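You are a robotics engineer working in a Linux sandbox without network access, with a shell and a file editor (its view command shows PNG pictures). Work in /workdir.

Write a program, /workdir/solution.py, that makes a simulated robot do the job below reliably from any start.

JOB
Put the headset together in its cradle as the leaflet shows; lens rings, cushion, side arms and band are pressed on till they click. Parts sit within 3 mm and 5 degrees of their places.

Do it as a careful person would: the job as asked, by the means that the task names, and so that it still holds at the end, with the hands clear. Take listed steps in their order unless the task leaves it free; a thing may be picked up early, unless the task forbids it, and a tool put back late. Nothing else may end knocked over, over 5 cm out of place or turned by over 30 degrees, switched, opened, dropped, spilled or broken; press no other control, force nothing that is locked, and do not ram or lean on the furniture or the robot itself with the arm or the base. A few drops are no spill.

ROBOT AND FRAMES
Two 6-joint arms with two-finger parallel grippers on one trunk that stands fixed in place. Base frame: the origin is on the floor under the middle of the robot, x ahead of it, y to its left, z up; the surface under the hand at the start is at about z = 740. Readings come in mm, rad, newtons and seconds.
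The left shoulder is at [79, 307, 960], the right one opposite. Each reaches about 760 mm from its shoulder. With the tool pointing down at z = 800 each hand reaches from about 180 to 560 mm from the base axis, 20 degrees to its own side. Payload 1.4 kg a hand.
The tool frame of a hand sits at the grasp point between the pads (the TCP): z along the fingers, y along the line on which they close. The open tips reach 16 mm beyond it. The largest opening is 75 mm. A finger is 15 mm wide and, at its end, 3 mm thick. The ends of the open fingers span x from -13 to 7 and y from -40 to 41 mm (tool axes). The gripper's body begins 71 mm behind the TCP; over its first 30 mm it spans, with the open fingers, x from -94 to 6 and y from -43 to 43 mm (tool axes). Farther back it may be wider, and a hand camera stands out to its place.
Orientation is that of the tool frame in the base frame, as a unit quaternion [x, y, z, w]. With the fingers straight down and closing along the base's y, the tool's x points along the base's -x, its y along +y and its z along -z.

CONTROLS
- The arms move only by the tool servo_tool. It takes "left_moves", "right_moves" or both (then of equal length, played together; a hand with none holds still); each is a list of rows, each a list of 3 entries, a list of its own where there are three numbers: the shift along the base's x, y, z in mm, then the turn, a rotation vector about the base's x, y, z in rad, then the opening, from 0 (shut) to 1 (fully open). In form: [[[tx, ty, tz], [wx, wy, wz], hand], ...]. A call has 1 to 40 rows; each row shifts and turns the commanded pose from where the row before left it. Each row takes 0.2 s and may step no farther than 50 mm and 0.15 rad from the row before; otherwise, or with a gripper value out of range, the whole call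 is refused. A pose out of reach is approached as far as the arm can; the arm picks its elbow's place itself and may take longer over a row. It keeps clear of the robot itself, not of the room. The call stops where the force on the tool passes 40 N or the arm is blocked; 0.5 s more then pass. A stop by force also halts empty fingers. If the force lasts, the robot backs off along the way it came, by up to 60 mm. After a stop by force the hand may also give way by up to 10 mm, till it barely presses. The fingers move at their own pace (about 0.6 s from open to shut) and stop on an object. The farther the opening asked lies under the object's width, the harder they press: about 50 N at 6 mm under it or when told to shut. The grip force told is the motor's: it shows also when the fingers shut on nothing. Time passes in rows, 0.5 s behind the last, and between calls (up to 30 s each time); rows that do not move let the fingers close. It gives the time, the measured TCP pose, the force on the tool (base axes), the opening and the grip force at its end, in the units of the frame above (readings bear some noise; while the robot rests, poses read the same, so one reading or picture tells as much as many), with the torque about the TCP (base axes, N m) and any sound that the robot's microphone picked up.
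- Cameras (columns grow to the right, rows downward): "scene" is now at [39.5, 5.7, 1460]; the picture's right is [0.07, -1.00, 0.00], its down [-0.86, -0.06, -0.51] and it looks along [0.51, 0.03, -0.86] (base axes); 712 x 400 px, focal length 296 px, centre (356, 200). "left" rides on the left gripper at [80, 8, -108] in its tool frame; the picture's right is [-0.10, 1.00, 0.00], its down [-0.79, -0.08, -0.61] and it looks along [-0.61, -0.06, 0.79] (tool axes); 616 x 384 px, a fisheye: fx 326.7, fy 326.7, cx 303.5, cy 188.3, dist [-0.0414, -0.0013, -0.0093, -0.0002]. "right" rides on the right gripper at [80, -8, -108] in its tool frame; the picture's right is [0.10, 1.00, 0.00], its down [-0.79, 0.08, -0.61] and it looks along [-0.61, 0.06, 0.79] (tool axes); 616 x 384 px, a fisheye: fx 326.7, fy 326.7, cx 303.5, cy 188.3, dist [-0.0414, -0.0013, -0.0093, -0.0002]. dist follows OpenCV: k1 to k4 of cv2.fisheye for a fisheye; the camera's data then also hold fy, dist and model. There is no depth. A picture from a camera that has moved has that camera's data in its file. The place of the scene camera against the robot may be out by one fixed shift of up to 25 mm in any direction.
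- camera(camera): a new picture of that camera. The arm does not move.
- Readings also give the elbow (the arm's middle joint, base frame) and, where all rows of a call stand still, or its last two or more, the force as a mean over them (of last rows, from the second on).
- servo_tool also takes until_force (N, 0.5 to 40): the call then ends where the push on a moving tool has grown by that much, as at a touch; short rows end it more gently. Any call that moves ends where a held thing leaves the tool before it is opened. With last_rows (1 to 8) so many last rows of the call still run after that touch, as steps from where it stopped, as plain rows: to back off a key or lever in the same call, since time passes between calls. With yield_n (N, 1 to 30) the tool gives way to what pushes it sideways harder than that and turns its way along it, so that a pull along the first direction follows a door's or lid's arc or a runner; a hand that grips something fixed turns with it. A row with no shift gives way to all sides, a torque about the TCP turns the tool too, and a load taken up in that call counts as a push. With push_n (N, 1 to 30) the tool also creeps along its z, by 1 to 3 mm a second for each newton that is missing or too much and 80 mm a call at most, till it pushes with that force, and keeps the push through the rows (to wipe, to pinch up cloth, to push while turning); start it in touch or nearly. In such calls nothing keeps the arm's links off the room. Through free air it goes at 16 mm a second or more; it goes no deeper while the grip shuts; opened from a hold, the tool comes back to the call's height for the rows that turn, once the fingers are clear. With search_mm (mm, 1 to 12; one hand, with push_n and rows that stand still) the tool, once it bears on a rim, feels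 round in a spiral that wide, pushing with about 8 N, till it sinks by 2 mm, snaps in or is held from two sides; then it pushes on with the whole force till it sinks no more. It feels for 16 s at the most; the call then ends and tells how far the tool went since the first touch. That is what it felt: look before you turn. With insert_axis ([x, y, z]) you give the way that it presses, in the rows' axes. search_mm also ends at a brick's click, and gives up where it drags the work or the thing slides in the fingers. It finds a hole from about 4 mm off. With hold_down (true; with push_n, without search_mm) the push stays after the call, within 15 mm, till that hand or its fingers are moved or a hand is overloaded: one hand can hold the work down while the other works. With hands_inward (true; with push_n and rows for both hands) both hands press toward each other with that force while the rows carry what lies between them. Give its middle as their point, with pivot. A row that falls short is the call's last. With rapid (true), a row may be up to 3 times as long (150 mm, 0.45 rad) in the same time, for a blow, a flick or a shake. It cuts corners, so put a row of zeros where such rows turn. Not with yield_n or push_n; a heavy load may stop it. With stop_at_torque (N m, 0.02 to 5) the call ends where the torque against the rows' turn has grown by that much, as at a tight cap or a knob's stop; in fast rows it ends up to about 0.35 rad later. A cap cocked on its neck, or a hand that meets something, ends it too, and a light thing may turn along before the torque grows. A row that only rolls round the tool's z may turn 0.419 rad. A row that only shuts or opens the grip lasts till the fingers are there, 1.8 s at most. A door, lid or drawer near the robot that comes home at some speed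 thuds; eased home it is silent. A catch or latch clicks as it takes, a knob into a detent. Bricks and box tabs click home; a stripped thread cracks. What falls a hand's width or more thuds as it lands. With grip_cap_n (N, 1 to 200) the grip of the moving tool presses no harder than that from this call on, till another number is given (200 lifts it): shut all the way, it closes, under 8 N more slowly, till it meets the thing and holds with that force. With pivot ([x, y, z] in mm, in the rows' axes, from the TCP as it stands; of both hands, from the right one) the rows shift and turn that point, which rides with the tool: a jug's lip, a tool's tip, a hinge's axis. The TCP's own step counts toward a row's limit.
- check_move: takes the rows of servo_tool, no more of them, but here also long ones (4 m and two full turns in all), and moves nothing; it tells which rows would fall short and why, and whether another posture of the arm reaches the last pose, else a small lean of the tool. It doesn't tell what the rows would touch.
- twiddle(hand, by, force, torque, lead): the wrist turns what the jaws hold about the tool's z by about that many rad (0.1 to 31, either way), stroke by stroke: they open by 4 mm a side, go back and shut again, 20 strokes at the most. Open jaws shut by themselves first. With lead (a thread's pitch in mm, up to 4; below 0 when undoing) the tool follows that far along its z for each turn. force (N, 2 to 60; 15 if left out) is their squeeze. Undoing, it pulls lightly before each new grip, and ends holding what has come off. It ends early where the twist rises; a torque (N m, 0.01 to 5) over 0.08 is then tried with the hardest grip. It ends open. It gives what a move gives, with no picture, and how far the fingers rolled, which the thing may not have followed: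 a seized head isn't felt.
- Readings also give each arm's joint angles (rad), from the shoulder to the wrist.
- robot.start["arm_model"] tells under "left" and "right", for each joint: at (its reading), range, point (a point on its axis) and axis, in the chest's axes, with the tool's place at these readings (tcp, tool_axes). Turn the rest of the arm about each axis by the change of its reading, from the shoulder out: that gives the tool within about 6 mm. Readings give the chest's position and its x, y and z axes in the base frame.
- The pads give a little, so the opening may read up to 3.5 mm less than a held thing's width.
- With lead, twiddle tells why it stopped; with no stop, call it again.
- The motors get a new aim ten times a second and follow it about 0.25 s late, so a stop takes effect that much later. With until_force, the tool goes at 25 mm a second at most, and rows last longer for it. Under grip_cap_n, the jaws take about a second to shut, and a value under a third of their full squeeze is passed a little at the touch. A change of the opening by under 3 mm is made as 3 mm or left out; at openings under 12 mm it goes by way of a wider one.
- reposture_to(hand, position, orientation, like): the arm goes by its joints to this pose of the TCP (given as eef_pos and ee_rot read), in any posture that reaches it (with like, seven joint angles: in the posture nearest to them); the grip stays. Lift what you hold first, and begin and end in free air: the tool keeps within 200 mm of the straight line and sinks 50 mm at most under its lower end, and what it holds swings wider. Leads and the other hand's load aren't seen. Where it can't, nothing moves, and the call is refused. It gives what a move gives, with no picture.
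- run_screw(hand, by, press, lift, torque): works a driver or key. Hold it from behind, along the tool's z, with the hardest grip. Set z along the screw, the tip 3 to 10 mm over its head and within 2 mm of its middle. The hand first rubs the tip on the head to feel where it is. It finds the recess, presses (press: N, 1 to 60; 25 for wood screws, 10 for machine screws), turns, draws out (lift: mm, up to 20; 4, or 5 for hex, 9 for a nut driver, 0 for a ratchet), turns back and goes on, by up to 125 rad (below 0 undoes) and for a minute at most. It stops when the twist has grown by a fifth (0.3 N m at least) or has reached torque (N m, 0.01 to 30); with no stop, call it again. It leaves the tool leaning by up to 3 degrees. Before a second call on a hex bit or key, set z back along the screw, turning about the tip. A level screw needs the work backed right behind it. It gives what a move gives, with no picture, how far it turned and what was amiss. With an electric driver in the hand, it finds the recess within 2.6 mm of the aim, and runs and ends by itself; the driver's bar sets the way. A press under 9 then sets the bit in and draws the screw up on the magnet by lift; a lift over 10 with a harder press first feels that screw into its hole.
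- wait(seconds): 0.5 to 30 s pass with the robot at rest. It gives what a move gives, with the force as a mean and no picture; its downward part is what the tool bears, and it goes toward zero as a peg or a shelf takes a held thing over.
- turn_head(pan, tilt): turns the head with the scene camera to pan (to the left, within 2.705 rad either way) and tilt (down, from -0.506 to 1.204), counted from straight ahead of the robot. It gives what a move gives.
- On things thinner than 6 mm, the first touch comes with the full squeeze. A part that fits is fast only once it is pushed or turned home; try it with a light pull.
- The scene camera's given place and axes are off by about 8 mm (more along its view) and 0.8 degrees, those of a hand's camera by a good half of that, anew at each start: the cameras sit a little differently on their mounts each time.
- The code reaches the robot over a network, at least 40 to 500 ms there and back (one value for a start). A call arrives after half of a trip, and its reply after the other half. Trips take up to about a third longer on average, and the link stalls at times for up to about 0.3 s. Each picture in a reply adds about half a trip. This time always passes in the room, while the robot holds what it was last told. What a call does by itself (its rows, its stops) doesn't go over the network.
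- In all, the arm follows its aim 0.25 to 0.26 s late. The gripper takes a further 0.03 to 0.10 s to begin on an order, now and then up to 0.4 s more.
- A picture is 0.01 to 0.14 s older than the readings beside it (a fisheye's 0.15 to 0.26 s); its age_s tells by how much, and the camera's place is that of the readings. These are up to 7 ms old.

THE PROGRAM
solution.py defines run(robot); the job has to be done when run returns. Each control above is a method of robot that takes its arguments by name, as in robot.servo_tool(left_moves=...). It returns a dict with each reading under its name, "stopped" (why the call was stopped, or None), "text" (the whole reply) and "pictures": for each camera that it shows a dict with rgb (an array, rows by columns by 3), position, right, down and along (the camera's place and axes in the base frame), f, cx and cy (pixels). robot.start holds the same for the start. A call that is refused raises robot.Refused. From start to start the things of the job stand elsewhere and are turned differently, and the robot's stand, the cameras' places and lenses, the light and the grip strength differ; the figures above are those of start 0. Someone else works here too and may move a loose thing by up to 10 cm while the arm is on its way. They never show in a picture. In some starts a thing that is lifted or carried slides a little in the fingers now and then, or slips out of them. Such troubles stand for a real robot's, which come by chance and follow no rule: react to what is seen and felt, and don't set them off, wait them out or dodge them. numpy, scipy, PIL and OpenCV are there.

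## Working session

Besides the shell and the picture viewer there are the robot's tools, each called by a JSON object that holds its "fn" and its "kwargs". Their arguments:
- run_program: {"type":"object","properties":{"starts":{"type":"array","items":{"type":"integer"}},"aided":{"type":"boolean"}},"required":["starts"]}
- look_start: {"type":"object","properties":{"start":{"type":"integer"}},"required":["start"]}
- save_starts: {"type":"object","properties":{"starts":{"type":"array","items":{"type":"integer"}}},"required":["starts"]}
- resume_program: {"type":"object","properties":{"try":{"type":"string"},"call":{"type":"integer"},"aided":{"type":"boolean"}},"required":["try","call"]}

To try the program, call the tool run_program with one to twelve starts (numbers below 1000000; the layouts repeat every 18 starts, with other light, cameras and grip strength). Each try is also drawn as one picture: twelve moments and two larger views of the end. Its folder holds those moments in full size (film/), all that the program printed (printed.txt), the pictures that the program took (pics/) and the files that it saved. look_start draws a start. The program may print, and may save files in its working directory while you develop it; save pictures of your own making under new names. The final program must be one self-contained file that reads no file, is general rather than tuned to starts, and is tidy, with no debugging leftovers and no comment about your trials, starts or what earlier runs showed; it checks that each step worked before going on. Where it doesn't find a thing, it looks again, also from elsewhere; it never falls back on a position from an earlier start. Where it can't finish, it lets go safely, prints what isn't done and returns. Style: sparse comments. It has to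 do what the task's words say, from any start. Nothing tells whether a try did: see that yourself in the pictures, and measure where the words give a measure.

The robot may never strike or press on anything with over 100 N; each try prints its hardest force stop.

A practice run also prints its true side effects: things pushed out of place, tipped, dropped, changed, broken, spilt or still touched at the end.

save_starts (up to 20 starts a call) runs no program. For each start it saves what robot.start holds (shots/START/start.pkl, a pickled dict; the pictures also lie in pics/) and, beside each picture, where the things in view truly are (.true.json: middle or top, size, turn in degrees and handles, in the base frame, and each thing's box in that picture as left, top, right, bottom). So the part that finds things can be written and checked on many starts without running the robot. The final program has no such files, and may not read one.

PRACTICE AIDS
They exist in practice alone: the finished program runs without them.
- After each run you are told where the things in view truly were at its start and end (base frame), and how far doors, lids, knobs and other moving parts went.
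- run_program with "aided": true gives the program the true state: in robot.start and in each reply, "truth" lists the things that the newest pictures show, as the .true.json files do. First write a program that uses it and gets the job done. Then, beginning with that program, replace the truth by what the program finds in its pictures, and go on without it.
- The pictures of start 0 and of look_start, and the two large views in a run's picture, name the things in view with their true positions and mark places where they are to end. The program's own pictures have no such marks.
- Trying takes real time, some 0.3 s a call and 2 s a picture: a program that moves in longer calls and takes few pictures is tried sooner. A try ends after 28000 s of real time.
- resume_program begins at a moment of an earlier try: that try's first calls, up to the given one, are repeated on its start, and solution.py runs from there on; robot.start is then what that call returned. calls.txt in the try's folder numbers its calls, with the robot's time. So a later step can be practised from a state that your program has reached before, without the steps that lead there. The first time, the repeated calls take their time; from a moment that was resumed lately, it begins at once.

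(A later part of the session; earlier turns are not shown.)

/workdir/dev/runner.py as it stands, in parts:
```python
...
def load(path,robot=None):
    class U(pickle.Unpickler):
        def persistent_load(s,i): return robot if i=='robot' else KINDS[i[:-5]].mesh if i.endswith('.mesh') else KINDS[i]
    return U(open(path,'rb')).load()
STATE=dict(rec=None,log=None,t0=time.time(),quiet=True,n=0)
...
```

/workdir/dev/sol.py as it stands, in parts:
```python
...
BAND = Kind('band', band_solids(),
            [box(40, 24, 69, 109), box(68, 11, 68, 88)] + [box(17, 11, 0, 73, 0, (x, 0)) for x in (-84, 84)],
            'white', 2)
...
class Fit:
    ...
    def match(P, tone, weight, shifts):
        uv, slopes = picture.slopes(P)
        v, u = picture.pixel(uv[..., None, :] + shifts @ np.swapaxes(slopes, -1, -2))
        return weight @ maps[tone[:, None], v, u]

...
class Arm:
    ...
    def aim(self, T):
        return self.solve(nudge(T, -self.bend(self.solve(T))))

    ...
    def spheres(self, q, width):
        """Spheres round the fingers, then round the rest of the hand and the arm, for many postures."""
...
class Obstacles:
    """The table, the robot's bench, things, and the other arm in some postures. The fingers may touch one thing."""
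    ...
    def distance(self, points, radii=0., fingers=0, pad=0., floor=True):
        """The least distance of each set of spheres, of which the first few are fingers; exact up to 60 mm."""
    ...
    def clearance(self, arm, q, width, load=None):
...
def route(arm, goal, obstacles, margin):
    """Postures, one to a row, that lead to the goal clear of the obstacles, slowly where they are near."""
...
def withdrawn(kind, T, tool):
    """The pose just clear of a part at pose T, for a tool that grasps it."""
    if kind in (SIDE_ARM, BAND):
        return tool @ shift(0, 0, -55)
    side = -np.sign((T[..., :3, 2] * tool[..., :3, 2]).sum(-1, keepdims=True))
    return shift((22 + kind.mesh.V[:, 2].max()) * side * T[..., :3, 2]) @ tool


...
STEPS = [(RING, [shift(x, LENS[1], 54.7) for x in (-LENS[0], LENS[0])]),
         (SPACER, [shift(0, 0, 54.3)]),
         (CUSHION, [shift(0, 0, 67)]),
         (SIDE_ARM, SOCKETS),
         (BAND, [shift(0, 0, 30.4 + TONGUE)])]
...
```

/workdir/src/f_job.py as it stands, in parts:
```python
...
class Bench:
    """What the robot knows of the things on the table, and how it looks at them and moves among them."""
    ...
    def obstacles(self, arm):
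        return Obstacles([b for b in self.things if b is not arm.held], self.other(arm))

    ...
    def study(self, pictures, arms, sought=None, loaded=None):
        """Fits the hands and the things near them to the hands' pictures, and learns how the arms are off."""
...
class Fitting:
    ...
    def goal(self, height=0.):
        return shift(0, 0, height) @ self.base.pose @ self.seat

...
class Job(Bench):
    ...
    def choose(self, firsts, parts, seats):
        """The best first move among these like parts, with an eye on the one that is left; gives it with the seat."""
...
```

{"fn": "run_program", "kwargs": {"starts": [115,116,117,118,119,120,121,122,123,5043,5007,5046]}}

```text
start 115: the program ran to its end; ended at 525 s after 238 calls; force stops 0; side effects: none; picture: runs/044_start115/film.png
truly, at the start (base frame, mm): spacer frame middle [459.0, 309.0, 746.0], turned 1.0 degrees; lens ring middle [369.0, -2.0, 747.0], turned 7.0 degrees; side arm middle [576.0, -66.0, 807.0], turned 13.0 degrees; lens ring middle [502.0, -26.0, 747.0], turned -97.0 degrees; side arm middle [620.0, -56.0, 807.0], turned 13.0 degrees; face cushion middle [401.0, 487.0, 754.0], turned 8.0 degrees; battery band middle [382.0, -346.0, 798.0], turned -146.0 degrees; headset visor middle [500.0, 120.0, 783.0], turned -90.0 degrees; band rest middle [402.0, -290.0, 751.0], turned 8.0 degrees; slotted block middle [598.0, -61.0, 752.0], turned 13.0 degrees; leaflet middle [703.0, 239.0, 873.0], turned -95.0 degrees
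truly, at the end (base frame, mm): spacer frame middle [499.0, 119.0, 800.0], turned -90.0 degrees; lens ring middle [509.0, 151.0, 802.0], turned 10.0 degrees; side arm middle [499.0, 213.0, 832.0], turned -92.0 degrees; lens ring middle [509.0, 87.0, 802.0], turned -97.0 degrees; side arm middle [499.0, 25.0, 832.0], turned 89.0 degrees; face cushion middle [499.0, 119.0, 820.0], turned -90.0 degrees; battery band middle [499.0, 119.0, 919.0], turned -90.0 degrees
The headset is together in its cradle.

start 116: the program ran to its end; ended at 559 s after 261 calls; force stops 0; side effects: none; picture: runs/044_start116/film.png
truly, at the start (base frame, mm): spacer frame middle [610.0, 219.0, 746.0], turned -2.0 degrees; lens ring middle [360.0, 85.0, 747.0], turned 128.0 degrees; side arm middle [397.0, -192.0, 807.0], turned -16.0 degrees; lens ring middle [404.0, 5.0, 747.0], turned -84.0 degrees; side arm middle [441.0, -204.0, 807.0], turned -16.0 degrees; face cushion middle [597.0, 449.0, 754.0], turned -5.0 degrees; battery band middle [508.0, -394.0, 798.0], turned -7.0 degrees; slotted block middle [419.0, -198.0, 752.0], turned -16.0 degrees; band rest middle [564.0, -393.0, 751.0], turned -20.0 degrees; headset visor middle [550.0, 20.0, 783.0], turned -90.0 degrees
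truly, at the end (base frame, mm): spacer frame middle [549.0, 19.0, 800.0], turned -91.0 degrees; lens ring middle [560.0, 51.0, 802.0], turned 157.0 degrees; side arm middle [551.0, 113.0, 832.0], turned 88.0 degrees; lens ring middle [559.0, -13.0, 802.0], turned -73.0 degrees; side arm middle [548.0, -75.0, 832.0], turned -92.0 degrees; face cushion middle [550.0, 19.0, 820.0], turned -91.0 degrees; battery band middle [550.0, 19.0, 919.0], turned 89.0 degrees
the cushion did not click
The headset is together in its cradle.

start 117: the program ran to its end; ended at 569 s after 248 calls; force stops 0; side effects: none; picture: runs/044_start117/film.png
truly, at the start (base frame, mm): spacer frame middle [345.0, 161.0, 746.0], turned 166.0 degrees; lens ring middle [600.0, -138.0, 747.0], turned 68.0 degrees; side arm middle [562.0, -4.0, 807.0], turned 18.0 degrees; lens ring middle [481.0, -16.0, 747.0], turned -97.0 degrees; side arm middle [605.0, 9.0, 807.0], turned 18.0 degrees; face cushion middle [381.0, 583.0, 754.0], turned -76.0 degrees; battery band middle [442.0, -251.0, 798.0], turned -15.0 degrees; headset visor middle [500.0, 170.0, 783.0], turned -90.0 degrees; slotted block middle [584.0, 2.0, 752.0], turned 18.0 degrees; band rest middle [507.0, -249.0, 751.0], turned -5.0 degrees; leaflet middle [681.0, 294.0, 873.0], turned -88.0 degrees
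truly, at the end (base frame, mm): spacer frame middle [499.0, 169.0, 800.0], turned -89.0 degrees; lens ring middle [510.0, 137.0, 802.0], turned 112.0 degrees; side arm middle [499.0, 263.0, 832.0], turned 89.0 degrees; lens ring middle [509.0, 201.0, 802.0], turned -139.0 degrees; side arm middle [500.0, 75.0, 832.0], turned 90.0 degrees; face cushion middle [500.0, 169.0, 820.0], turned -90.0 degrees; battery band middle [500.0, 169.0, 919.0], turned 91.0 degrees
no free way for the right arm
The headset is together in its cradle.

start 118: the program ran to its end; ended at 636 s after 298 calls; force stops 0; side effects: none; picture: runs/044_start118/film.png
truly, at the start (base frame, mm): spacer frame middle [380.0, 255.0, 746.0], turned -104.0 degrees; lens ring middle [405.0, -109.0, 747.0], turned 50.0 degrees; side arm middle [481.0, -164.0, 807.0], turned -1.0 degrees; lens ring middle [497.0, -52.0, 747.0], turned 125.0 degrees; side arm middle [526.0, -164.0, 807.0], turned -1.0 degrees; face cushion middle [563.0, 450.0, 754.0], turned 89.0 degrees; battery band middle [459.0, -285.0, 798.0], turned 39.0 degrees; slotted block middle [504.0, -164.0, 752.0], turned -1.0 degrees; band rest middle [541.0, -256.0, 751.0], turned 6.0 degrees; headset visor middle [550.0, 120.0, 783.0], turned -90.0 degrees
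truly, at the end (base frame, mm): spacer frame middle [549.0, 119.0, 800.0], turned -90.0 degrees; lens ring middle [559.0, 87.0, 802.0], turned 50.0 degrees; side arm middle [550.0, 213.0, 832.0], turned 91.0 degrees; lens ring middle [559.0, 151.0, 802.0], turned 111.0 degrees; side arm middle [549.0, 25.0, 832.0], turned 90.0 degrees; face cushion middle [549.0, 119.0, 820.0], turned -91.0 degrees; battery band middle [549.0, 119.0, 919.0], turned 90.0 degrees
the cushion did not click
The headset is together in its cradle.

start 119: the program ran to its end; ended at 595 s after 278 calls; force stops 0; side effects: none; picture: runs/044_start119/film.png
truly, at the start (base frame, mm): spacer frame middle [359.0, 318.0, 746.0], turned -119.0 degrees; lens ring middle [334.0, -116.0, 747.0], turned -20.0 degrees; side arm middle [476.0, -5.0, 807.0], turned -28.0 degrees; lens ring middle [360.0, 102.0, 747.0], turned 158.0 degrees; side arm middle [516.0, -27.0, 807.0], turned -28.0 degrees; face cushion middle [559.0, 422.0, 754.0], turned 12.0 degrees; battery band middle [505.0, -285.0, 798.0], turned 81.0 degrees; headset visor middle [500.0, 170.0, 783.0], turned -90.0 degrees; slotted block middle [496.0, -16.0, 752.0], turned -28.0 degrees; band rest middle [561.0, -235.0, 751.0], turned -29.0 degrees
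truly, at the end (base frame, mm): spacer frame middle [499.0, 169.0, 800.0], turned -91.0 degrees; lens ring middle [510.0, 201.0, 802.0], turned -28.0 degrees; side arm middle [501.0, 263.0, 832.0], turned -91.0 degrees; lens ring middle [509.0, 137.0, 802.0], turned -6.0 degrees; side arm middle [498.0, 75.0, 832.0], turned -91.0 degrees; face cushion middle [500.0, 169.0, 820.0], turned -91.0 degrees; battery band middle [500.0, 169.0, 919.0], turned 89.0 degrees
The headset is together in its cradle.

start 120: the program ran to its end; ended at 640 s after 247 calls; force stops 0; side effects: none; picture: runs/044_start120/film.png
truly, at the start (base frame, mm): spacer frame middle [444.0, 273.0, 746.0], turned -177.0 degrees; lens ring middle [309.0, -36.0, 747.0], turned -104.0 degrees; side arm middle [363.0, -221.0, 807.0], turned 11.0 degrees; lens ring middle [492.0, -90.0, 747.0], turned 127.0 degrees; side arm middle [407.0, -212.0, 807.0], turned 11.0 degrees; face cushion middle [362.0, 450.0, 754.0], turned 175.0 degrees; battery band middle [589.0, -352.0, 794.0], turned -126.0 degrees; slotted block middle [385.0, -217.0, 752.0], turned 11.0 degrees; band rest middle [480.0, -305.0, 751.0], turned 0.0 degrees; headset visor middle [500.0, 70.0, 783.0], turned -90.0 degrees
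truly, at the end (base frame, mm): spacer frame middle [499.0, 69.0, 800.0], turned -90.0 degrees; lens ring middle [509.0, 101.0, 802.0], turned -90.0 degrees; side arm middle [499.0, 163.0, 832.0], turned 90.0 degrees; lens ring middle [509.0, 37.0, 802.0], turned 157.0 degrees; side arm middle [499.0, -25.0, 832.0], turned -89.0 degrees; face cushion middle [499.0, 69.0, 820.0], turned -90.0 degrees; battery band middle [499.0, 69.0, 919.0], turned -90.0 degrees
The headset is together in its cradle.

start 121: the program ran to its end; ended at 656 s after 284 calls; force stops 0; side effects: none; picture: runs/044_start121/film.png
truly, at the start (base frame, mm): spacer frame middle [484.0, 305.0, 746.0], turned 161.0 degrees; lens ring middle [458.0, 143.0, 747.0], turned 152.0 degrees; side arm middle [468.0, -215.0, 807.0], turned -17.0 degrees; lens ring middle [397.0, -18.0, 747.0], turned 178.0 degrees; side arm middle [511.0, -228.0, 807.0], turned -17.0 degrees; face cushion middle [699.0, 381.0, 754.0], turned 141.0 degrees; battery band middle [549.0, -342.0, 798.0], turned 172.0 degrees; slotted block middle [490.0, -222.0, 752.0], turned -17.0 degrees
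truly, at the end (base frame, mm): spacer frame middle [600.0, 70.0, 800.0], turned -89.0 degrees; lens ring middle [609.0, 102.0, 802.0], turned 137.0 degrees; side arm middle [599.0, 164.0, 831.0], turned 89.0 degrees; lens ring middle [610.0, 38.0, 802.0], turned -167.0 degrees; side arm middle [601.0, -24.0, 832.0], turned -90.0 degrees; face cushion middle [600.0, 70.0, 820.0], turned -89.0 degrees; battery band middle [600.0, 70.0, 919.0], turned 91.0 degrees
the cushion did not click
The headset is together in its cradle.

start 122: the program ran to its end; ended at 785 s after 370 calls; force stops 0; side effects: none; picture: runs/044_start122/film.png
truly, at the start (base frame, mm): spacer frame middle [546.0, 252.0, 746.0], turned -11.0 degrees; lens ring middle [470.0, 95.0, 747.0], turned -167.0 degrees; side arm middle [450.0, -196.0, 807.0], turned -12.0 degrees; lens ring middle [433.0, -47.0, 747.0], turned 174.0 degrees; side arm middle [494.0, -205.0, 807.0], turned -12.0 degrees; face cushion middle [467.0, 446.0, 754.0], turned -117.0 degrees; battery band middle [682.0, -401.0, 798.0], turned 108.0 degrees
truly, at the end (base frame, mm): spacer frame middle [600.0, 69.0, 800.0], turned -91.0 degrees; lens ring middle [609.0, 37.0, 802.0], turned 176.0 degrees; side arm middle [601.0, 163.0, 832.0], turned 89.0 degrees; lens ring middle [610.0, 101.0, 802.0], turned 158.0 degrees; side arm middle [598.0, -24.0, 832.0], turned -93.0 degrees; face cushion middle [600.0, 69.0, 820.0], turned -91.0 degrees; battery band middle [600.0, 69.0, 919.0], turned 89.0 degrees
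the lens ring is no longer where it was
the cushion did not click
The headset is together in its cradle.

start 123: the program ran to its end; ended at 584 s after 247 calls; force stops 0; side effects: none; picture: runs/044_start123/film.png
truly, at the start (base frame, mm): spacer frame middle [370.0, 372.0, 746.0], turned -175.0 degrees; lens ring middle [332.0, 193.0, 747.0], turned 154.0 degrees; side arm middle [496.0, -71.0, 807.0], turned 12.0 degrees; lens ring middle [365.0, -26.0, 747.0], turned 84.0 degrees; side arm middle [540.0, -61.0, 807.0], turned 12.0 degrees; face cushion middle [396.0, 540.0, 754.0], turned -139.0 degrees; battery band middle [560.0, -268.0, 798.0], turned 149.0 degrees; headset visor middle [500.0, 170.0, 783.0], turned -90.0 degrees; slotted block middle [518.0, -66.0, 752.0], turned 12.0 degrees; leaflet middle [714.0, 165.0, 873.0], turned -83.0 degrees; band rest middle [529.0, -192.0, 751.0], turned 2.0 degrees
truly, at the end (base frame, mm): spacer frame middle [499.0, 169.0, 800.0], turned -91.0 degrees; lens ring middle [509.0, 137.0, 802.0], turned -28.0 degrees; side arm middle [499.0, 75.0, 832.0], turned 90.0 degrees; lens ring middle [510.0, 201.0, 802.0], turned 82.0 degrees; side arm middle [500.0, 263.0, 832.0], turned -92.0 degrees; face cushion middle [500.0, 169.0, 820.0], turned -90.0 degrees; battery band middle [500.0, 169.0, 919.0], turned -91.0 degrees
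The headset is together in its cradle.

start 5043: the program ran to its end; ended at 545 s after 241 calls; force stops 0; side effects: none; picture: runs/044_start5043/film.png
truly, at the start (base frame, mm): spacer frame middle [377.0, 256.0, 746.0], turned 10.0 degrees; lens ring middle [360.0, 43.0, 747.0], turned -122.0 degrees; side arm middle [482.0, -81.0, 807.0], turned 1.0 degrees; lens ring middle [353.0, -172.0, 747.0], turned 175.0 degrees; side arm middle [527.0, -80.0, 807.0], turned 1.0 degrees; face cushion middle [398.0, 457.0, 754.0], turned 59.0 degrees; battery band middle [596.0, -338.0, 794.0], turned 83.0 degrees; headset visor middle [500.0, 70.0, 783.0], turned -90.0 degrees; slotted block middle [505.0, -81.0, 752.0], turned 1.0 degrees; band rest middle [512.0, -286.0, 751.0], turned -1.0 degrees; leaflet middle [726.0, 204.0, 873.0], turned -98.0 degrees
truly, at the end (base frame, mm): spacer frame middle [500.0, 69.0, 800.0], turned -91.0 degrees; lens ring middle [510.0, 101.0, 802.0], turned -127.0 degrees; side arm middle [501.0, 163.0, 832.0], turned -93.0 degrees; lens ring middle [509.0, 37.0, 802.0], turned -171.0 degrees; side arm middle [498.0, -25.0, 832.0], turned -91.0 degrees; face cushion middle [500.0, 69.0, 820.0], turned -91.0 degrees; battery band middle [500.0, 69.0, 919.0], turned 89.0 degrees
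The headset is together in its cradle.

start 5007: the program ran to its end; ended at 626 s after 252 calls; force stops 0; side effects: none; picture: runs/044_start5007/film.png
truly, at the start (base frame, mm): spacer frame middle [377.0, 256.0, 746.0], turned 10.0 degrees; lens ring middle [360.0, 43.0, 747.0], turned -122.0 degrees; side arm middle [482.0, -81.0, 807.0], turned 1.0 degrees; lens ring middle [353.0, -172.0, 747.0], turned 175.0 degrees; side arm middle [527.0, -80.0, 807.0], turned 1.0 degrees; face cushion middle [398.0, 457.0, 754.0], turned 59.0 degrees; battery band middle [596.0, -338.0, 794.0], turned 83.0 degrees; headset visor middle [500.0, 70.0, 783.0], turned -90.0 degrees; slotted block middle [505.0, -81.0, 752.0], turned 1.0 degrees; band rest middle [512.0, -286.0, 751.0], turned -1.0 degrees; leaflet middle [726.0, 204.0, 873.0], turned -98.0 degrees
truly, at the end (base frame, mm): spacer frame middle [499.0, 69.0, 800.0], turned -90.0 degrees; lens ring middle [509.0, 101.0, 802.0], turned -123.0 degrees; side arm middle [499.0, 163.0, 832.0], turned -92.0 degrees; lens ring middle [509.0, 37.0, 802.0], turned -172.0 degrees; side arm middle [499.0, -25.0, 832.0], turned -89.0 degrees; face cushion middle [499.0, 69.0, 820.0], turned -90.0 degrees; battery band middle [499.0, 69.0, 919.0], turned 90.0 degrees
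The headset is together in its cradle.

start 5046: the program ran to its end; ended at 494 s after 231 calls; force stops 0; side effects: none; picture: runs/044_start5046/film.png
truly, at the start (base frame, mm): spacer frame middle [474.0, 221.0, 746.0], turned -4.0 degrees; lens ring middle [303.0, -174.0, 747.0], turned 89.0 degrees; side arm middle [474.0, -168.0, 807.0], turned 31.0 degrees; lens ring middle [399.0, 57.0, 747.0], turned 131.0 degrees; side arm middle [513.0, -145.0, 807.0], turned 31.0 degrees; face cushion middle [398.0, 389.0, 754.0], turned -111.0 degrees; battery band middle [458.0, -422.0, 798.0], turned -29.0 degrees; band rest middle [392.0, -365.0, 751.0], turned 2.0 degrees; slotted block middle [493.0, -157.0, 752.0], turned 31.0 degrees; headset visor middle [500.0, 20.0, 783.0], turned -90.0 degrees; leaflet middle [693.0, -3.0, 873.0], turned -92.0 degrees
truly, at the end (base frame, mm): spacer frame middle [499.0, 19.0, 800.0], turned -90.0 degrees; lens ring middle [509.0, -13.0, 802.0], turned 40.0 degrees; side arm middle [499.0, 113.0, 832.0], turned 89.0 degrees; lens ring middle [509.0, 51.0, 802.0], turned 69.0 degrees; side arm middle [499.0, -75.0, 832.0], turned 90.0 degrees; face cushion middle [499.0, 19.0, 820.0], turned -90.0 degrees; battery band middle [499.0, 19.0, 919.0], turned 90.0 degrees; band rest middle [392.0, -365.0, 751.0], turned 2.0 degrees
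The headset is together in its cradle.
```

```bash
cd /workdir; python3 dev/sm.py 044; W=190 ./nv 044_start117 0 | grep -B8 -A8 "no free way"
```

```text
115: |24 leL11 s |50 leR16 s |79 spL1 |112 cuL0 s |140 siL63 s |171 siR63 s |204 baR27 s END238
116: |24 leR15 s |49 leL14 s |73 spL102 |108 cuL5 <136 the cushion did not click > s |165 siL27 s |195 siR23 s |227 baR27 s END261
117: |24 leR17 s |52 leL14 s |78 spL24 |111 cuL0 s |140 siR64 s |175 siL23 s |209 baR28 <209 no free way for the right arm > |211 baR28 s END248
118: |24 leL14 s |50 leL14 s |78 spL2 |115 cuL21~ |131 cuL1 <162 the cushion did not click > s |194 siL25 s |230 siR63 s |264 baR28 s END298
119: |24 leL7 s |50 leL12 s |76 spL0 |109 cuL1 s |136 siL60 a s |182 siR26 a s |226 baR21~ |244 baR28 s END278
120: |24 leR15 s |56 leL12 s |84 spL26 |115 cuL25 s |144 siL25 s |177 siR23 s |210 baR27 s END247
121: |24 leL16 s |50 leL15 s |76 spL142 |110 cuL72~ |131 cuL5 <158 the cushion did not click > s !b |188 siR24 s |219 siL26k s |253 baR59 s END284
122: |24 leL16 s |52 leL16 <55 the lens ring is no longer where it was > moved103 |57 leL16 s |85 spL5 |120 cuL5 <148 the cushion did not click > s |179 siR26 s |220 siL27 a a a a s |335 baR55 s !b !r END370
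123: |24 leL11 s |51 leL7 s |76 spL24 |113 cuL24 s |144 siL61 s |179 siR63 s |210 baR27 s END247
5007: |26 leL14 s |55 leL12 s |80 spL1 |112 cuL0 s |142 siR25 s |177 siL62 s |212 baR100 s END252
5043: |24 leL14 s |55 leL12 s |81 spL1 |111 cuL0 s |140 siR25 s |173 siL62 s |204 baR100 s END241
5046: |24 leR13 s |49 leL13 s |73 spL2 |107 cuL1 s |135 siL25 s |168 siR61 s |198 baR26 s END231
[200] lean 1.11 2 [-2.5 -1.2 8.1 -0.2 0.3 0.1] [1.0, 0.0, 0.9]
[203] seen [-0.5 -0.2 1.7 0.1 0.4 -0.7] 0.72/33 0.74/22 blur 1.19 [-0.1 -0.1 -0.1 0.2 0.1 0.2]
[203] lean 0 21 [-0.5 -0.2 1.7 0.1 0.4 -0.7] [-0.8, -0.5, 2.3]
[203] lean 0 0.50 [-0.5 -0.2 1.7 0.1 0.4 -0.7] [-0.8, -0.5, 2.3]
[204] heard snap
[205] opened [0.9 -2 0.8 -0.3 -0.2 -0.2]
[209] refound band [-3.7 -6.2 -1.9]
[209] band right 5.25 28 0 direct
[209] TROUBLE no free way for the right arm 
[211] refound band [1.5 2.3 -0.4]
[211] band right 6.85 28 0 direct
[214] hunt band [[0.63, 90.12]] 3.57 8.13
[214] close 0.91
[218] width 41.60 42.60 [1 0.8 0.6 -0.1 -0.1 -0 ]
[220] lookouts 36 [18 2 33 0] [13.5 13.9 14.4 14.8]
[221] watching [-272.5 -72.4 122.8]
[223] seen [-1.6 -3.5 44.4 0.3 1.3 -1.3] 0.73/71 0.88/185 blur 1.58 [0.7 -2.4 -0.5 0.7 0.3 -1.1]
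```

```bash
cd /workdir && W=150 ./nv 044_start122 220 'hunt|find|lean' | head -90
```

```text
[220] refound slotted block [1 -1.3 2.4]
[220] study {side a: 0.88/88} [-0.3 -0.3 -1.8 0.3 -0 -0 ]
[220] side arm left 3.97 27 0 direct
[223] study {side a: 0.86/49} [0.2 -0.5 -1.2 0.4 -0.1 -0 ]
[223] close 0.93
[223] settle [-2.1 1.3 -1.1] [0.6 2.5 -2.9 6.8 -3 -2.9]
[224] settle [0.3 0.2 -0.4] [0.3 0.6 -1.3 6.8 -0.8 -5.1]
[225] settle [-1.8 -7.2 -2.7] [-1.1 0.2 -0.9 7 1.5 -6.1]
[226] settle [0.1 -0.3 -2 ] [-1.2 2.3 -2.1 7 1.2 -7.3]
[227] settle [-1.3 -1.2 -0.7] [-1.2 3.6 -3.2 7 1.2 -3 ]
[228] settle [-0.5 0 -1.6] [-1.3 3.6 -3.7 7 1.2 -1.8]
[229] settle [-1.1 -1 -1.1] [-1.3 5 -3.7 7 1.2 -3.1]
[229] at grasp [1 1 1.1 -0 0.1 0.2] [0.2, 0.6, 1.0]
[230] width 8.20 8.80 [1 1 1.1 -0 0.1 0.2]
[231] == checkpoint held 793s real, 46s cpu
[232] lookouts 18 [6 2 3 0] [6.4 7.1 7.2 8.3]
[233] watching [-274.1 4.3 189.2]
[235] study {cradle: 0/0 0.98/133, visor: 0/0 0.69/84, spacer: 0/0 0.88/107, cushio: 0.79/128 0.92/393, side a: 0.97/16 0.88/79, lens r: 0
[235] seen [-1.7 0.3 76 0.1 0.5 -0.4] 0.70/60 0.86/98 blur 1.22 [-1.8 -0.2 1.7 0.9 0.1 0.3]
[235] settle [1.7 -0.3 -3 ] [-0.5 1.9 0.8 -7.6 -2.7 0.7]
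[236] settle [1.7 -0.4 -0.2] [-0.5 3.8 -1.7 -7.5 -4.3 0.7]
[238] study {cradle: 0/0 0.99/133, visor: 0.76/2 0.64/85, spacer: 0.61/18 0.91/106, cushio: 0.89/209 0.89/396, side a: 1/49 0.84/81, lens r: 0.0
[238] seen [-2.1 3.4 30.7 0.4 0.5 -1.1] 0.66/59 0.95/52 blur 1.11 [0.5 -0.1 -0.5 1.1 1 0.5]
[238] settle [2.1 -3.4 -2.3] [-0.5 3.8 -1.7 -7.5 -4.3 0.7]
[239] settle [0.1 -0.1 0.2] [-0.2 3.5 -0.2 -10 -4.4 1.9]
[239] before [-0.1 0.1 28.2 0.2 0.2 -0.1]
[243] study {cradle: 0/0 0.99/133, visor: 0.07/6 0.68/84, spacer: 0.69/38 0.91/106, cushio: 0.74/182 0.91/382, side a: 0.96/41 0.82/82, lens r: 0.0
[243] seen [0.4 -0.2 20.8 0.1 -0.8 -0.4] 0.63/59 0.93/48 blur 1.06 [-0.2 -0.1 -0.1 0.4 -0.4 0.2]
[246] study {cradle: 0/0 0.98/133, visor: 0.05/5 0.67/87, spacer: 0.68/38 0.88/106, cushio: 0.84/211 0.91/381, side a: 0.99/41 0.83/80, lens r: 0.0
[246] seen [0.4 -0.4 20.8 0.3 -0.6 -0.7] 0.66/53 0.94/47 blur 1.14 [0.1 -0.1 -0.3 0.4 0.1 0.2]
[249] study {cradle: 0/0 0.98/133, visor: 0.24/7 0.66/87, spacer: 0.71/39 0.88/104, cushio: 0.83/210 0.91/381, side a: 0.97/41 0.82/81, lens r: 0.0
[249] seen [0.2 -0.5 20.6 0.3 -0.3 -0.5] 0.67/47 0.93/47 blur 3.39 [0.2 -0.3 0.1 0 0.2 -0.1]
[252] study {cradle: 0/0 0.99/132, visor: 0.02/6 0.69/84, spacer: 0.68/39 0.90/103, cushio: 0.76/180 0.92/381, side a: 0.94/41 0.83/82, lens r: 0.0
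[252] seen [0.2 -0.5 20.6 0.7 -0.6 -0.9] 0.57/31 0.94/47 blur 1.13 [-0.2 0.1 -0.1 0.1 -0.1 0.1]
[253] -- again
[254] settle [-2.2 0.9 -2.2] [-0.5 4.2 3.5 -13.8 -3.2 2.1]
[255] settle [-0.4 -1 -0.7] [-0.5 4.2 1.5 -10.1 -4.1 2.1]
[257] study {cradle: 0/0 0.99/132, visor: 0.17/1 0.69/85, spacer: 0.65/21 0.91/104, cushio: 0.88/191 0.92/378, side a: 0.99/43 0.83/81, lens r: 0.0
[257] seen [0.1 -0.9 30.2 0.1 -0 -0.7] 0.70/49 0.92/51 blur 1.08 [-0.2 -0 1.1 0.8 0.2 0.4]
[257] settle [-0.1 0.8 -1.8] [-0.5 4.2 1.5 -10.1 -4.1 2.1]
[257] before [0.1 -0.9 30.2 0.1 -0 -0.7]
[261] study {cradle: 0/0 0.99/132, visor: 0.13/7 0.68/86, spacer: 0.67/33 0.88/102, cushio: 0.88/179 0.90/381, side a: 0.97/37 0.81/81, lens r: 0.0
[261] seen [0.7 -0.8 20.9 -0.1 -0.7 -0.2] 0.59/39 0.99/49 blur 3.47 [0.5 0.3 -1.8 -0.1 -0.1 0.1]
[264] study {cradle: 0/0 0.99/130, visor: 0.24/7 0.70/87, spacer: 0.65/36 0.90/103, cushio: 0.87/196 0.91/377, side a: 0.96/40 0.83/82, lens r: 0.0
[264] seen [0.7 -1.3 20.9 -0 -0.7 -0.8] 0.62/31 0.98/48 blur 1.17 [-0.1 -0.4 0.1 0.2 -0.1 -0.3]
[267] study {cradle: 0/0 1/129, visor: 0.25/7 0.68/87, spacer: 0.66/36 0.91/103, cushio: 0.89/199 0.90/379, side a: 0.99/40 0.83/82, lens r: 0.0
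[267] seen [0.4 -1.2 20.9 0.1 -0.3 -0.9] 0.57/30 0.92/47 blur 1.11 [0.1 0 -0.2 -0.1 0.2 -0 ]
[270] study {cradle: 0/0 0.99/129, visor: 0.35/7 0.68/87, spacer: 0.69/38 0.92/103, cushio: 0.90/198 0.90/374, side a: 0.93/41 0.83/84, lens r: 0.0
[270] seen [0.4 -1 20.8 0.4 -0.4 -1 ] 0.60/30 0.91/46 blur 1.15 [0 0.1 -0.1 -0.2 0.1 -0 ]
[271] -- again
[272] watching [-285.5 2.5 265.2]
[273] settle [-0.4 0.6 0.3] [1.7 0.9 1 -5.3 -6.9 2.6]
[275] study {cradle: 0/0 0.99/215, visor: 0/1 0.80/127, spacer: 0.66/18 0.84/114, cushio: 0.87/188 0.89/386, side a: 1/37 0.86/73, lens r: 0.
[275] seen [3 -0.7 31.9 0.3 -0.5 -0 ] 0.61/52 0.84/67 blur 1.14 [-2.3 0.1 2.3 0.1 -0.4 0.1]
[275] settle [-3 0.7 -3.5] [1.7 0.9 1 -5.3 -6.9 2.6]
[276] settle [0.6 1.4 -0.6] [2.8 0.9 0.3 -5.3 -5.8 4.4]
[277] settle [1.2 -0.8 0.9] [3 0.9 -0.5 -5.3 -7.5 4.1]
[278] settle [-0.6 1.6 -0.7] [3 2 -0.5 -4.2 -5.6 4.1]
[279] settle [2.2 0.5 1.6] [3 2 0.2 -9 -6.5 4.1]
[279] before [-2.2 -0.5 26.8 0.2 0.6 -0 ]
[283] study {cradle: 0/0 1/218, visor: 0.15/5 0.79/135, spacer: 0.65/37 0.81/115, cushio: 0.86/196 0.87/387, side a: 0.98/38 0.88/72, lens r: 0.
[283] seen [0.8 -0.9 21.4 -0.3 -0.3 -0.5] 0.57/32 0.96/58 blur 1.21 [2.1 -0.1 -1.9 0.1 0.3 -0.1]
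[286] study {cradle: 0/0 0.99/218, visor: 0.10/5 0.82/129, spacer: 0.65/38 0.86/112, cushio: 0.84/193 0.90/391, side a: 0.99/40 0.88/73, lens r: 0.
[286] seen [0.6 -0.8 21.1 -0.1 -0.5 -1.5] 0.60/31 0.98/58 blur 1.09 [0 -0.1 0.2 0.6 -0.1 0.2]
[289] study {cradle: 0/0 0.99/220, visor: 0.26/7 0.84/129, spacer: 0.69/36 0.82/120, cushio: 0.87/197 0.89/395, side a: 0.96/39 0.88/72, lens r: 0.
[289] seen [0.6 -1 21.2 -0.2 -0.2 -0.6] 0.58/30 0.96/58 blur 1.10 [0.1 0.1 -0.3 -0.5 0.1 -0.2]
[292] study {cradle: 0/0 1/221, visor: 0.30/7 0.84/130, spacer: 0.66/39 0.84/115, cushio: 0.85/207 0.90/392, side a: 0.97/39 0.88/73, lens r: 0.
[292] seen [0.7 -0.7 21.1 -0.2 -0.4 -1 ] 0.60/29 0.97/56 blur 1.04 [-0.1 0 0.2 -0.1 -0.1 -0 ]
[293] -- again
[294] settle [-1.4 0.9 -2.3] [3.6 1 3.8 -12.6 -5 5.6]
[296] study {cradle: 0/0 0.99/221, visor: 0/0 0.84/129, spacer: 0.26/11 0.82/127, cushio: 0.89/165 0.88/396, side a: 1/27 0.91/71, lens r: 0.
[296] seen [3.7 2.1 34.2 -0 -0.2 1.3] 0.75/31 0.99/86 blur 0.93 [-0.5 0.2 0.9 -1.2 -0.1 -0.4]
[296] settle [-3.7 -2.1 -5.8] [3.6 1 3.8 -12.6 -5 5.6]
[297] settle [0.6 -1.7 -0.1] [3.6 2.3 2.9 -14.2 -4 4.9]
[298] settle [-1.8 -1.2 -2.8] [2.9 3.6 2.7 -12 -6.2 4.9]
[299] settle [-0.1 -0.5 -1 ] [2.9 4.9 2.7 -11.5 -4.4 6.2]
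[299] before [0.1 0.5 29.4 0 -0.1 -0.2]
[303] study {cradle: 0/0 1/222, visor: 0/5 0.84/133, spacer: 0.68/38 0.79/118, cushio: 0.81/178 0.89/398, side a: 1/41 0.87/73, lens r: 0.
[303] seen [0.7 -0.3 21.1 -0.2 -0.6 -0.6] 0.67/57 0.94/57 blur 1.01 [0.3 -0 -0.4 0.6 0.1 0.3]
[306] study {cradle: 0/0 0.99/222, visor: 0/5 0.84/131, spacer: 0.67/37 0.83/117, cushio: 0.80/175 0.89/394, side a: 1/39 0.89/73, lens r: 0.
[306] seen [0.7 -0.3 21.3 -0.3 -0.9 -0.3] 0.69/31 0.91/60 blur 1.03 [0 -0.2 0.2 0.1 -0.1 -0 ]
[309] study {cradle: 0/0 0.99/224, visor: 0.05/5 0.85/130, spacer: 0.64/37 0.84/117, cushio: 0.80/175 0.88/395, side a: 0.96/40 0.89/72, lens r: 0.
[309] seen [0.3 -0.7 21.1 -0.3 -0.3 -0.3] 0.58/32 0.95/58 blur 1.23 [0.3 0 -1.2 -0.1 0.4 -0 ]
[312] study {cradle: 0/0 1/226, visor: 0.14/6 0.84/130, spacer: 0.69/36 0.83/117, cushio: 0.86/177 0.88/395, side a: 1/40 0.88/74, lens r: 0.
[312] seen [0.2 -0.4 20.9 0.1 -0.6 -0.8] 0.67/31 0.99/59 blur 1.12 [-0.2 0.1 0.7 -0.1 -0.1 -0 ]
[313] -- again
[314] watching [-183.4 296 158 ]
[315] settle [0.4 0.3 -0.5] [2.9 6.4 0.8 -14.2 -5.2 4.9]
[317] study {cradle: 0/0 0.96/222, visor: 0/1 0.82/107, spacer: 0.40/17 0.97/87, cushio: 0.88/195 0.87/443, side a: 1/39 0.77/46} [0.4 -0.3 0
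[317] seen [-0.5 -0.8 31.8 -0.1 -0.2 0 ] 0.73/59 0.43/39 blur 1.39 [-0.1 0 0.1 0.3 -0.2 0.2]
```

```bash
cd /workdir && W=150 ./nv 044_start122 317 'hunt|find|study|settle' | head -50; cat dev/ov.py | head -5; python3 dev/ov.py 044_start122 0.7 2 243 283 321
```

```text
[317] seen [-0.5 -0.8 31.8 -0.1 -0.2 0 ] 0.73/59 0.43/39 blur 1.39 [-0.1 0 0.1 0.3 -0.2 0.2]
[318] before [-0.6 -0.4 28.9 -0.2 0.1 -0.3]
[322] seen [1 -0.1 21.3 -0.1 0.7 0.9] 0.65/50 0.62/30 blur 2.34 [0.2 0.1 0.2 -0.7 1.5 -0.2]
[322] lean 14.41 2 [1 -0.1 21.3 -0.1 0.7 0.9] [-3.1, 0.4, 4.0]
[322] lean 14.41 2 [1 -0.1 21.3 -0.1 0.7 0.9] [-3.1, 0.4, 4.0]
[325] seen [0.4 0.3 21.4 0 -1.4 1.1] 0.64/59 0.61/29 blur 1.74 [-0.6 0.1 0.7 -0.7 -0.9 -0.3]
[325] lean 14.63 5 [0.4 0.3 21.4 0 -1.4 1.1] [-5.2, 1.0, 4.0]
[325] lean 14.63 2 [0.4 0.3 21.4 0 -1.4 1.1] [-5.2, 1.0, 4.0]
[326] lean 1.87 5 [-4.7 1.8 8.7 0.2 0.9 0.2] [0.6, -0.2, 0.3]
[326] lean 1.87 2 [-4.7 1.8 8.7 0.2 0.9 0.2] [0.6, -0.2, 0.3]
[329] seen [-4 -0.2 1.5 -0 2.6 -0.1] 0.54/48 0.95/23 blur 2.21 [0.8 0.5 -3.1 -1.4 2 -0.3]
[329] lean 0 21 [-4 -0.2 1.5 -0 2.6 -0.1] [-2.3, 0.6, 2.0]
[329] lean 0 0.50 [-4 -0.2 1.5 -0 2.6 -0.1] [-2.3, 0.6, 2.0]
[330] heard snap
[331] opened [-2.6 1.9 0.3 0 0.3 0.2]
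[332] == checkpoint next 1234s real, 80s cpu
[335] refound band [-1 -4.8 -2.8]
[335] band right 6.95 55 0 direct
[338] close 0.73
[343] at grasp [0.6 0.7 0.2 -0 -0 -0 ] [-1.8, 1.1, 3.4]
[344] width 38.40 39 [0.3 0.8 -0.5 0 0.1 -0 ]
[345] == checkpoint held 1257s real, 83s cpu
[346] lookouts 0 [] []
[347] seen [-0.8 -3.3 42.4 -3.8 -0.6 -0.8] 0.75/123 blur 2.58 [2.9 0.1 -1.3 -0.9 -0.5 0.1]
[353] seen [0.4 0.3 36.4 -0 -0.1 -0.1] 0.78/124 blur 1.87 [0 -0 -0.1 0.1 0.1 -0 ]
[356] before [-0 0.3 33.6 -0 -0.1 -0 ]
[359] seen [0.8 0.3 22.3 -0.1 -0.3 -0.4] 0.77/124 blur 1.91 [-0 0 0 0 0 -0]
[359] lean 15.51 2 [0.8 0.3 22.3 -0.1 -0.3 -0.4] [-1.0, -0.4, -0.5]
[359] lean 15.51 2 [0.8 0.3 22.3 -0.1 -0.3 -0.4] [-1.0, -0.4, -0.5]
[360] lean 7.64 2 [0.4 -1.4 14.6 0 0.1 -0.1] [1.3, 1.2, -0.8]
[360] lean 7.64 2 [0.4 -1.4 14.6 0 0.1 -0.1] [1.3, 1.2, -0.8]
[361] lean 0.33 2 [-0.7 -0.5 7.3 0 0.3 0 ] [1.7, 0.7, -0.3]
[361] lean 0.33 2 [-0.7 -0.5 7.3 0 0.3 0 ] [1.7, 0.7, -0.3]
[363] seen [-0.3 -0.1 1.9 0.2 0.3 0.3] 0.75/118 blur 1.49 [0.1 -0.2 -0.4 0.3 0 0.1]
[363] lean 0 21 [-0.3 -0.1 1.9 0.2 0.3 0.3] [1.0, 0.4, 0.7]
[363] lean 0 0.50 [-0.3 -0.1 1.9 0.2 0.3 0.3] [1.0, 0.4, 0.7]
[364] lean 0 27 [-1.2 -0.4 1 -0.2 -0 0.5] [-2.3, -2.6, -1.2]
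[364] lean 0 0.50 [-1.2 -0.4 1 -0.2 -0 0.5] [-2.3, -2.6, -1.2]
[365] heard snap
[365] !! right [] stopped in row 17 (right hand): the arm was blocked; the commanded pose is now the measured one 38.90
[366] !! right ["right hand out of reach, approached as far as the arm can: row 1 (row 1: the arm cant take that pose from this posture; short by 0.0 
[366] opened [-1.8 -0.2 -0 0.7 -0.9 2.3]
[369] visor -0.67 [-0.2 -0.4 -2.4 -1.5 0.3 -0.8]
[370] end 1326s real, 85s cpu
import sys,glob,cv2,numpy as np
run=glob.glob(f'/workdir/runs/{sys.argv[1]}*')[0]; sc=float(sys.argv[2]); cols=int(sys.argv[3]); ims=[]
for n in sys.argv[4:]:
    for f in sorted(glob.glob(f'{run}/ov/{int(n.split("_")[0]):03d}_{n.split("_")[1] if "_" in n else "*"}.jpg')):
        im=cv2.resize(cv2.imread(f),None,fx=sc,fy=sc,interpolation=cv2.INTER_AREA); cv2.putText(im,f[-9:-4],(5,20),0,0.7,(0,255,255),2); ims.append(im)
```

View /workdir/pics/s.png

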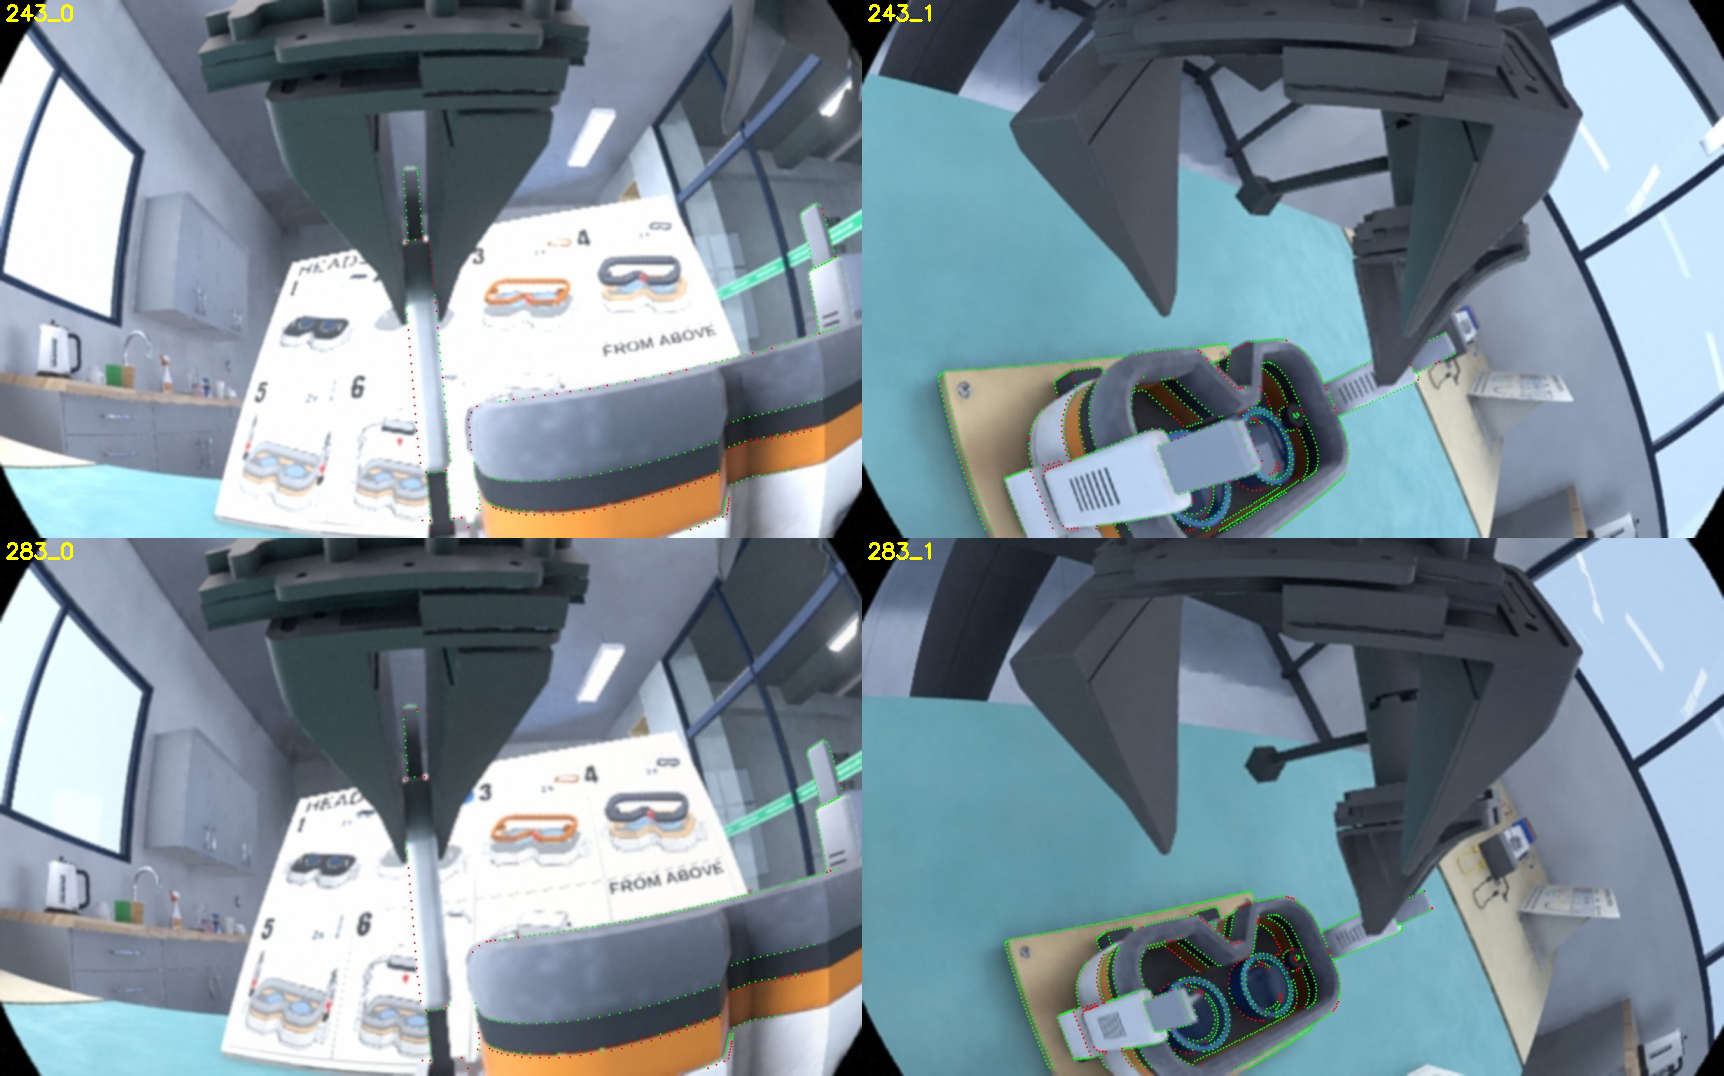

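```bash
cd /workdir && cat > dev/stalls.py <<'E'
import sys,glob,re
for d in sorted(sum([glob.glob(f'/workdir/runs/{p}_start*') for p in sys.argv[1:]],[])):
    cur=None; seq=[]; again=0
    def flush():
        if again: print(d[14:],cur,' '.join(seq))
    for l in open(d+'/notes.txt'):
        m=re.match(r'\[(\d+)\] +(.*)',l)
        if not m: continue
        n,t=m.groups()
        if k:=re.match(r'(lens|spac|cush|side|band)[a-z ]* (l|r)(?:eft|ight) (\S+) (\d+) (\S+) (direct)?',t):
            flush(); cur=f'{n} {k[1]}{k[2]}{k[4]}'; seq=[]; again=0; on=False
        elif t.startswith('before'): on=True; seq.append('|')
        elif t.startswith('-- again'): again+=1; on=False
        elif cur and on and (k:=re.match(r'seen \[(.*?)\]',t)):
            v=[float(x) for x in k[1].split()]; seq.append(f'({v[0]:.0f},{v[1]:.0f},{v[2]:.1f})')
    flush()
E
python3 dev/stalls.py 028 029 034 038 040 044
```

```text
028_start62 24 lensl14 | (1,-1,7.7) | (0,-1,7.4)
028_start62 372 bandr27 | (4,1,28.7) | (4,1,28.2) | (1,-1,23.5) (0,1,1.1)
028_start65 137 sider26 | (4,2,23.9) | (0,-1,16.5) (1,0,1.3)
028_start65 185 sidel60 | (-3,-1,23.6) | (-3,-0,23.5) | (0,0,15.7) (0,0,1.3)
029_start68 178 sidel27 | (5,0,24.3) | (2,-1,22.9) | (1,-0,21.6) (1,-0,21.2) (-1,-0,1.5)
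029_start69 200 bandr27 | (-0,1,21.9) (-0,2,2.9) (-0,2,2.8) (-1,3,3.0) (-1,4,2.7) | (-0,1,18.1) (-1,3,2.9) (0,1,2.4)
029_start72 190 sider61 | (-1,4,23.8) | (-0,-1,17.8) (-0,-1,2.0)
029_start74 238 bandr26 | (1,1,26.7) | (0,-0,19.7) (-0,-0,2.4)
034_start79 55 lensr16 | (6,2,10.0) | (-0,-0,1.8)
034_start87 24 lensl11 | (3,-1,8.8) | (0,-0,1.2)
034_start87 149 sidel23 | (-0,1,18.4) (0,1,13.4) (0,1,12.1) | (-2,1,13.1) | (-0,0,19.8) (-1,0,2.5)
034_start89 185 sidel24 | (7,-4,24.6) | (-2,0,15.9) (-3,0,4.0) (-3,0,3.5) (-2,-0,2.4)
034_start89 337 bandr58 | (0,-9,17.8) | (-0,-1,22.8) (0,-1,1.2)
038_start93 114 cushl0 | (4,-1,8.8) | (5,-3,8.8) | (1,-0,1.4)
038_start94 185 sidel62 | (4,-1,23.8) | (-0,0,13.4) (0,0,12.4) (0,0,11.9) (0,1,11.5)
038_start98 24 lensr15 | (8,2,10.0) | (4,5,10.0) | (-0,-0,1.6)
038_start99 212 bandr28 | (4,0,26.3) | (2,1,25.1) (1,-2,0.0)
040_start114 204 sider61 | (6,3,24.1) | (-0,-1,15.1) (-0,-1,3.6) (-0,-0,1.4)
044_start119 136 sidel60 | (-4,-1,24.2) | (-0,-0,15.7) (-0,0,1.4)
044_start119 182 sider26 | (4,5,24.4) | (1,-0,20.4) (-0,1,3.4) (0,0,1.7)
044_start122 220 sidel27 | (0,-0,20.8) (0,-0,20.8) (0,-0,20.6) (0,-0,20.6) | (1,-1,20.9) (1,-1,20.9) (0,-1,20.9) (0,-1,20.8) | (1,-1,21.4) (1,-1,21.1) (1,-1,21.2) (1,-1,21.1) | (1,-0,21.1) (1,-0,21.3) (0,-1,21.1) (0,-0,20.9) | (1,-0,21.3) (0,0,21.4) (-4,-0,1.5)
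```

```bash
cd /workdir && cat > /tmp/t10.py <<'E'
import sys,glob,pickle,json; sys.path.insert(0,'/workdir/dev')
from runner import *
STATE['log']=sys.stdout; Bench.seen=lambda *a:None
np.set_printoptions(precision=2)
job,name,a,k=load('/workdir/runs/044_start117/st/209.pkl')
job.study(*a,**k)
band=[b for b in job.things if b.kind is BAND][0]
plan,seat=job.choose([band],[band],STEPS[-1][1]); arm=plan.arm
print(plan.cost,plan.grasp,arm.q)
arm.opening=min(42.6+18,75); goal=arm.aim(withdrawn(BAND,band.pose,plan.tool)); print(goal)
ob=job.obstacles(arm)
print(ob.clearance(arm,np.array([arm.q,goal]),75,None),ob.clearance(arm,np.array([arm.q,goal]),61,None))
for m in (28,14,8):
    t=time.time(); r=route(arm,goal,ob,m); print(m,None if r is None else len(r),time.time()-t)
c,r=arm.spheres(goal[None],75)
for b in job.things: print(b.kind.name,Obstacles([b]).distance(c,r,0,floor=False))
E
python3 /tmp/t10.py
```

```text
[0]   study {} [-0.8  -0.95 -1.79  0.46  0.09 -0.03]
5.249936386409141 28 [ 0.26  0.33  1.72  0.97 -0.03  1.27]
[ 0.49  0.38  2.94 -1.43 -0.72 -0.26]
[45.48 13.98] [46.25  7.65]
28 None 2.603762626647949
14 None 2.633542537689209
8 48 0.0750875473022461
cradle [14.82]
visor [14.82]
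leaflet [14.82]
spacer [14.82]
cushion [14.82]
band [13.98]
slotted block [14.82]
side arm [14.82]
side arm [14.82]
band rest [14.82]
lens ring [14.82]
lens ring [14.82]
```

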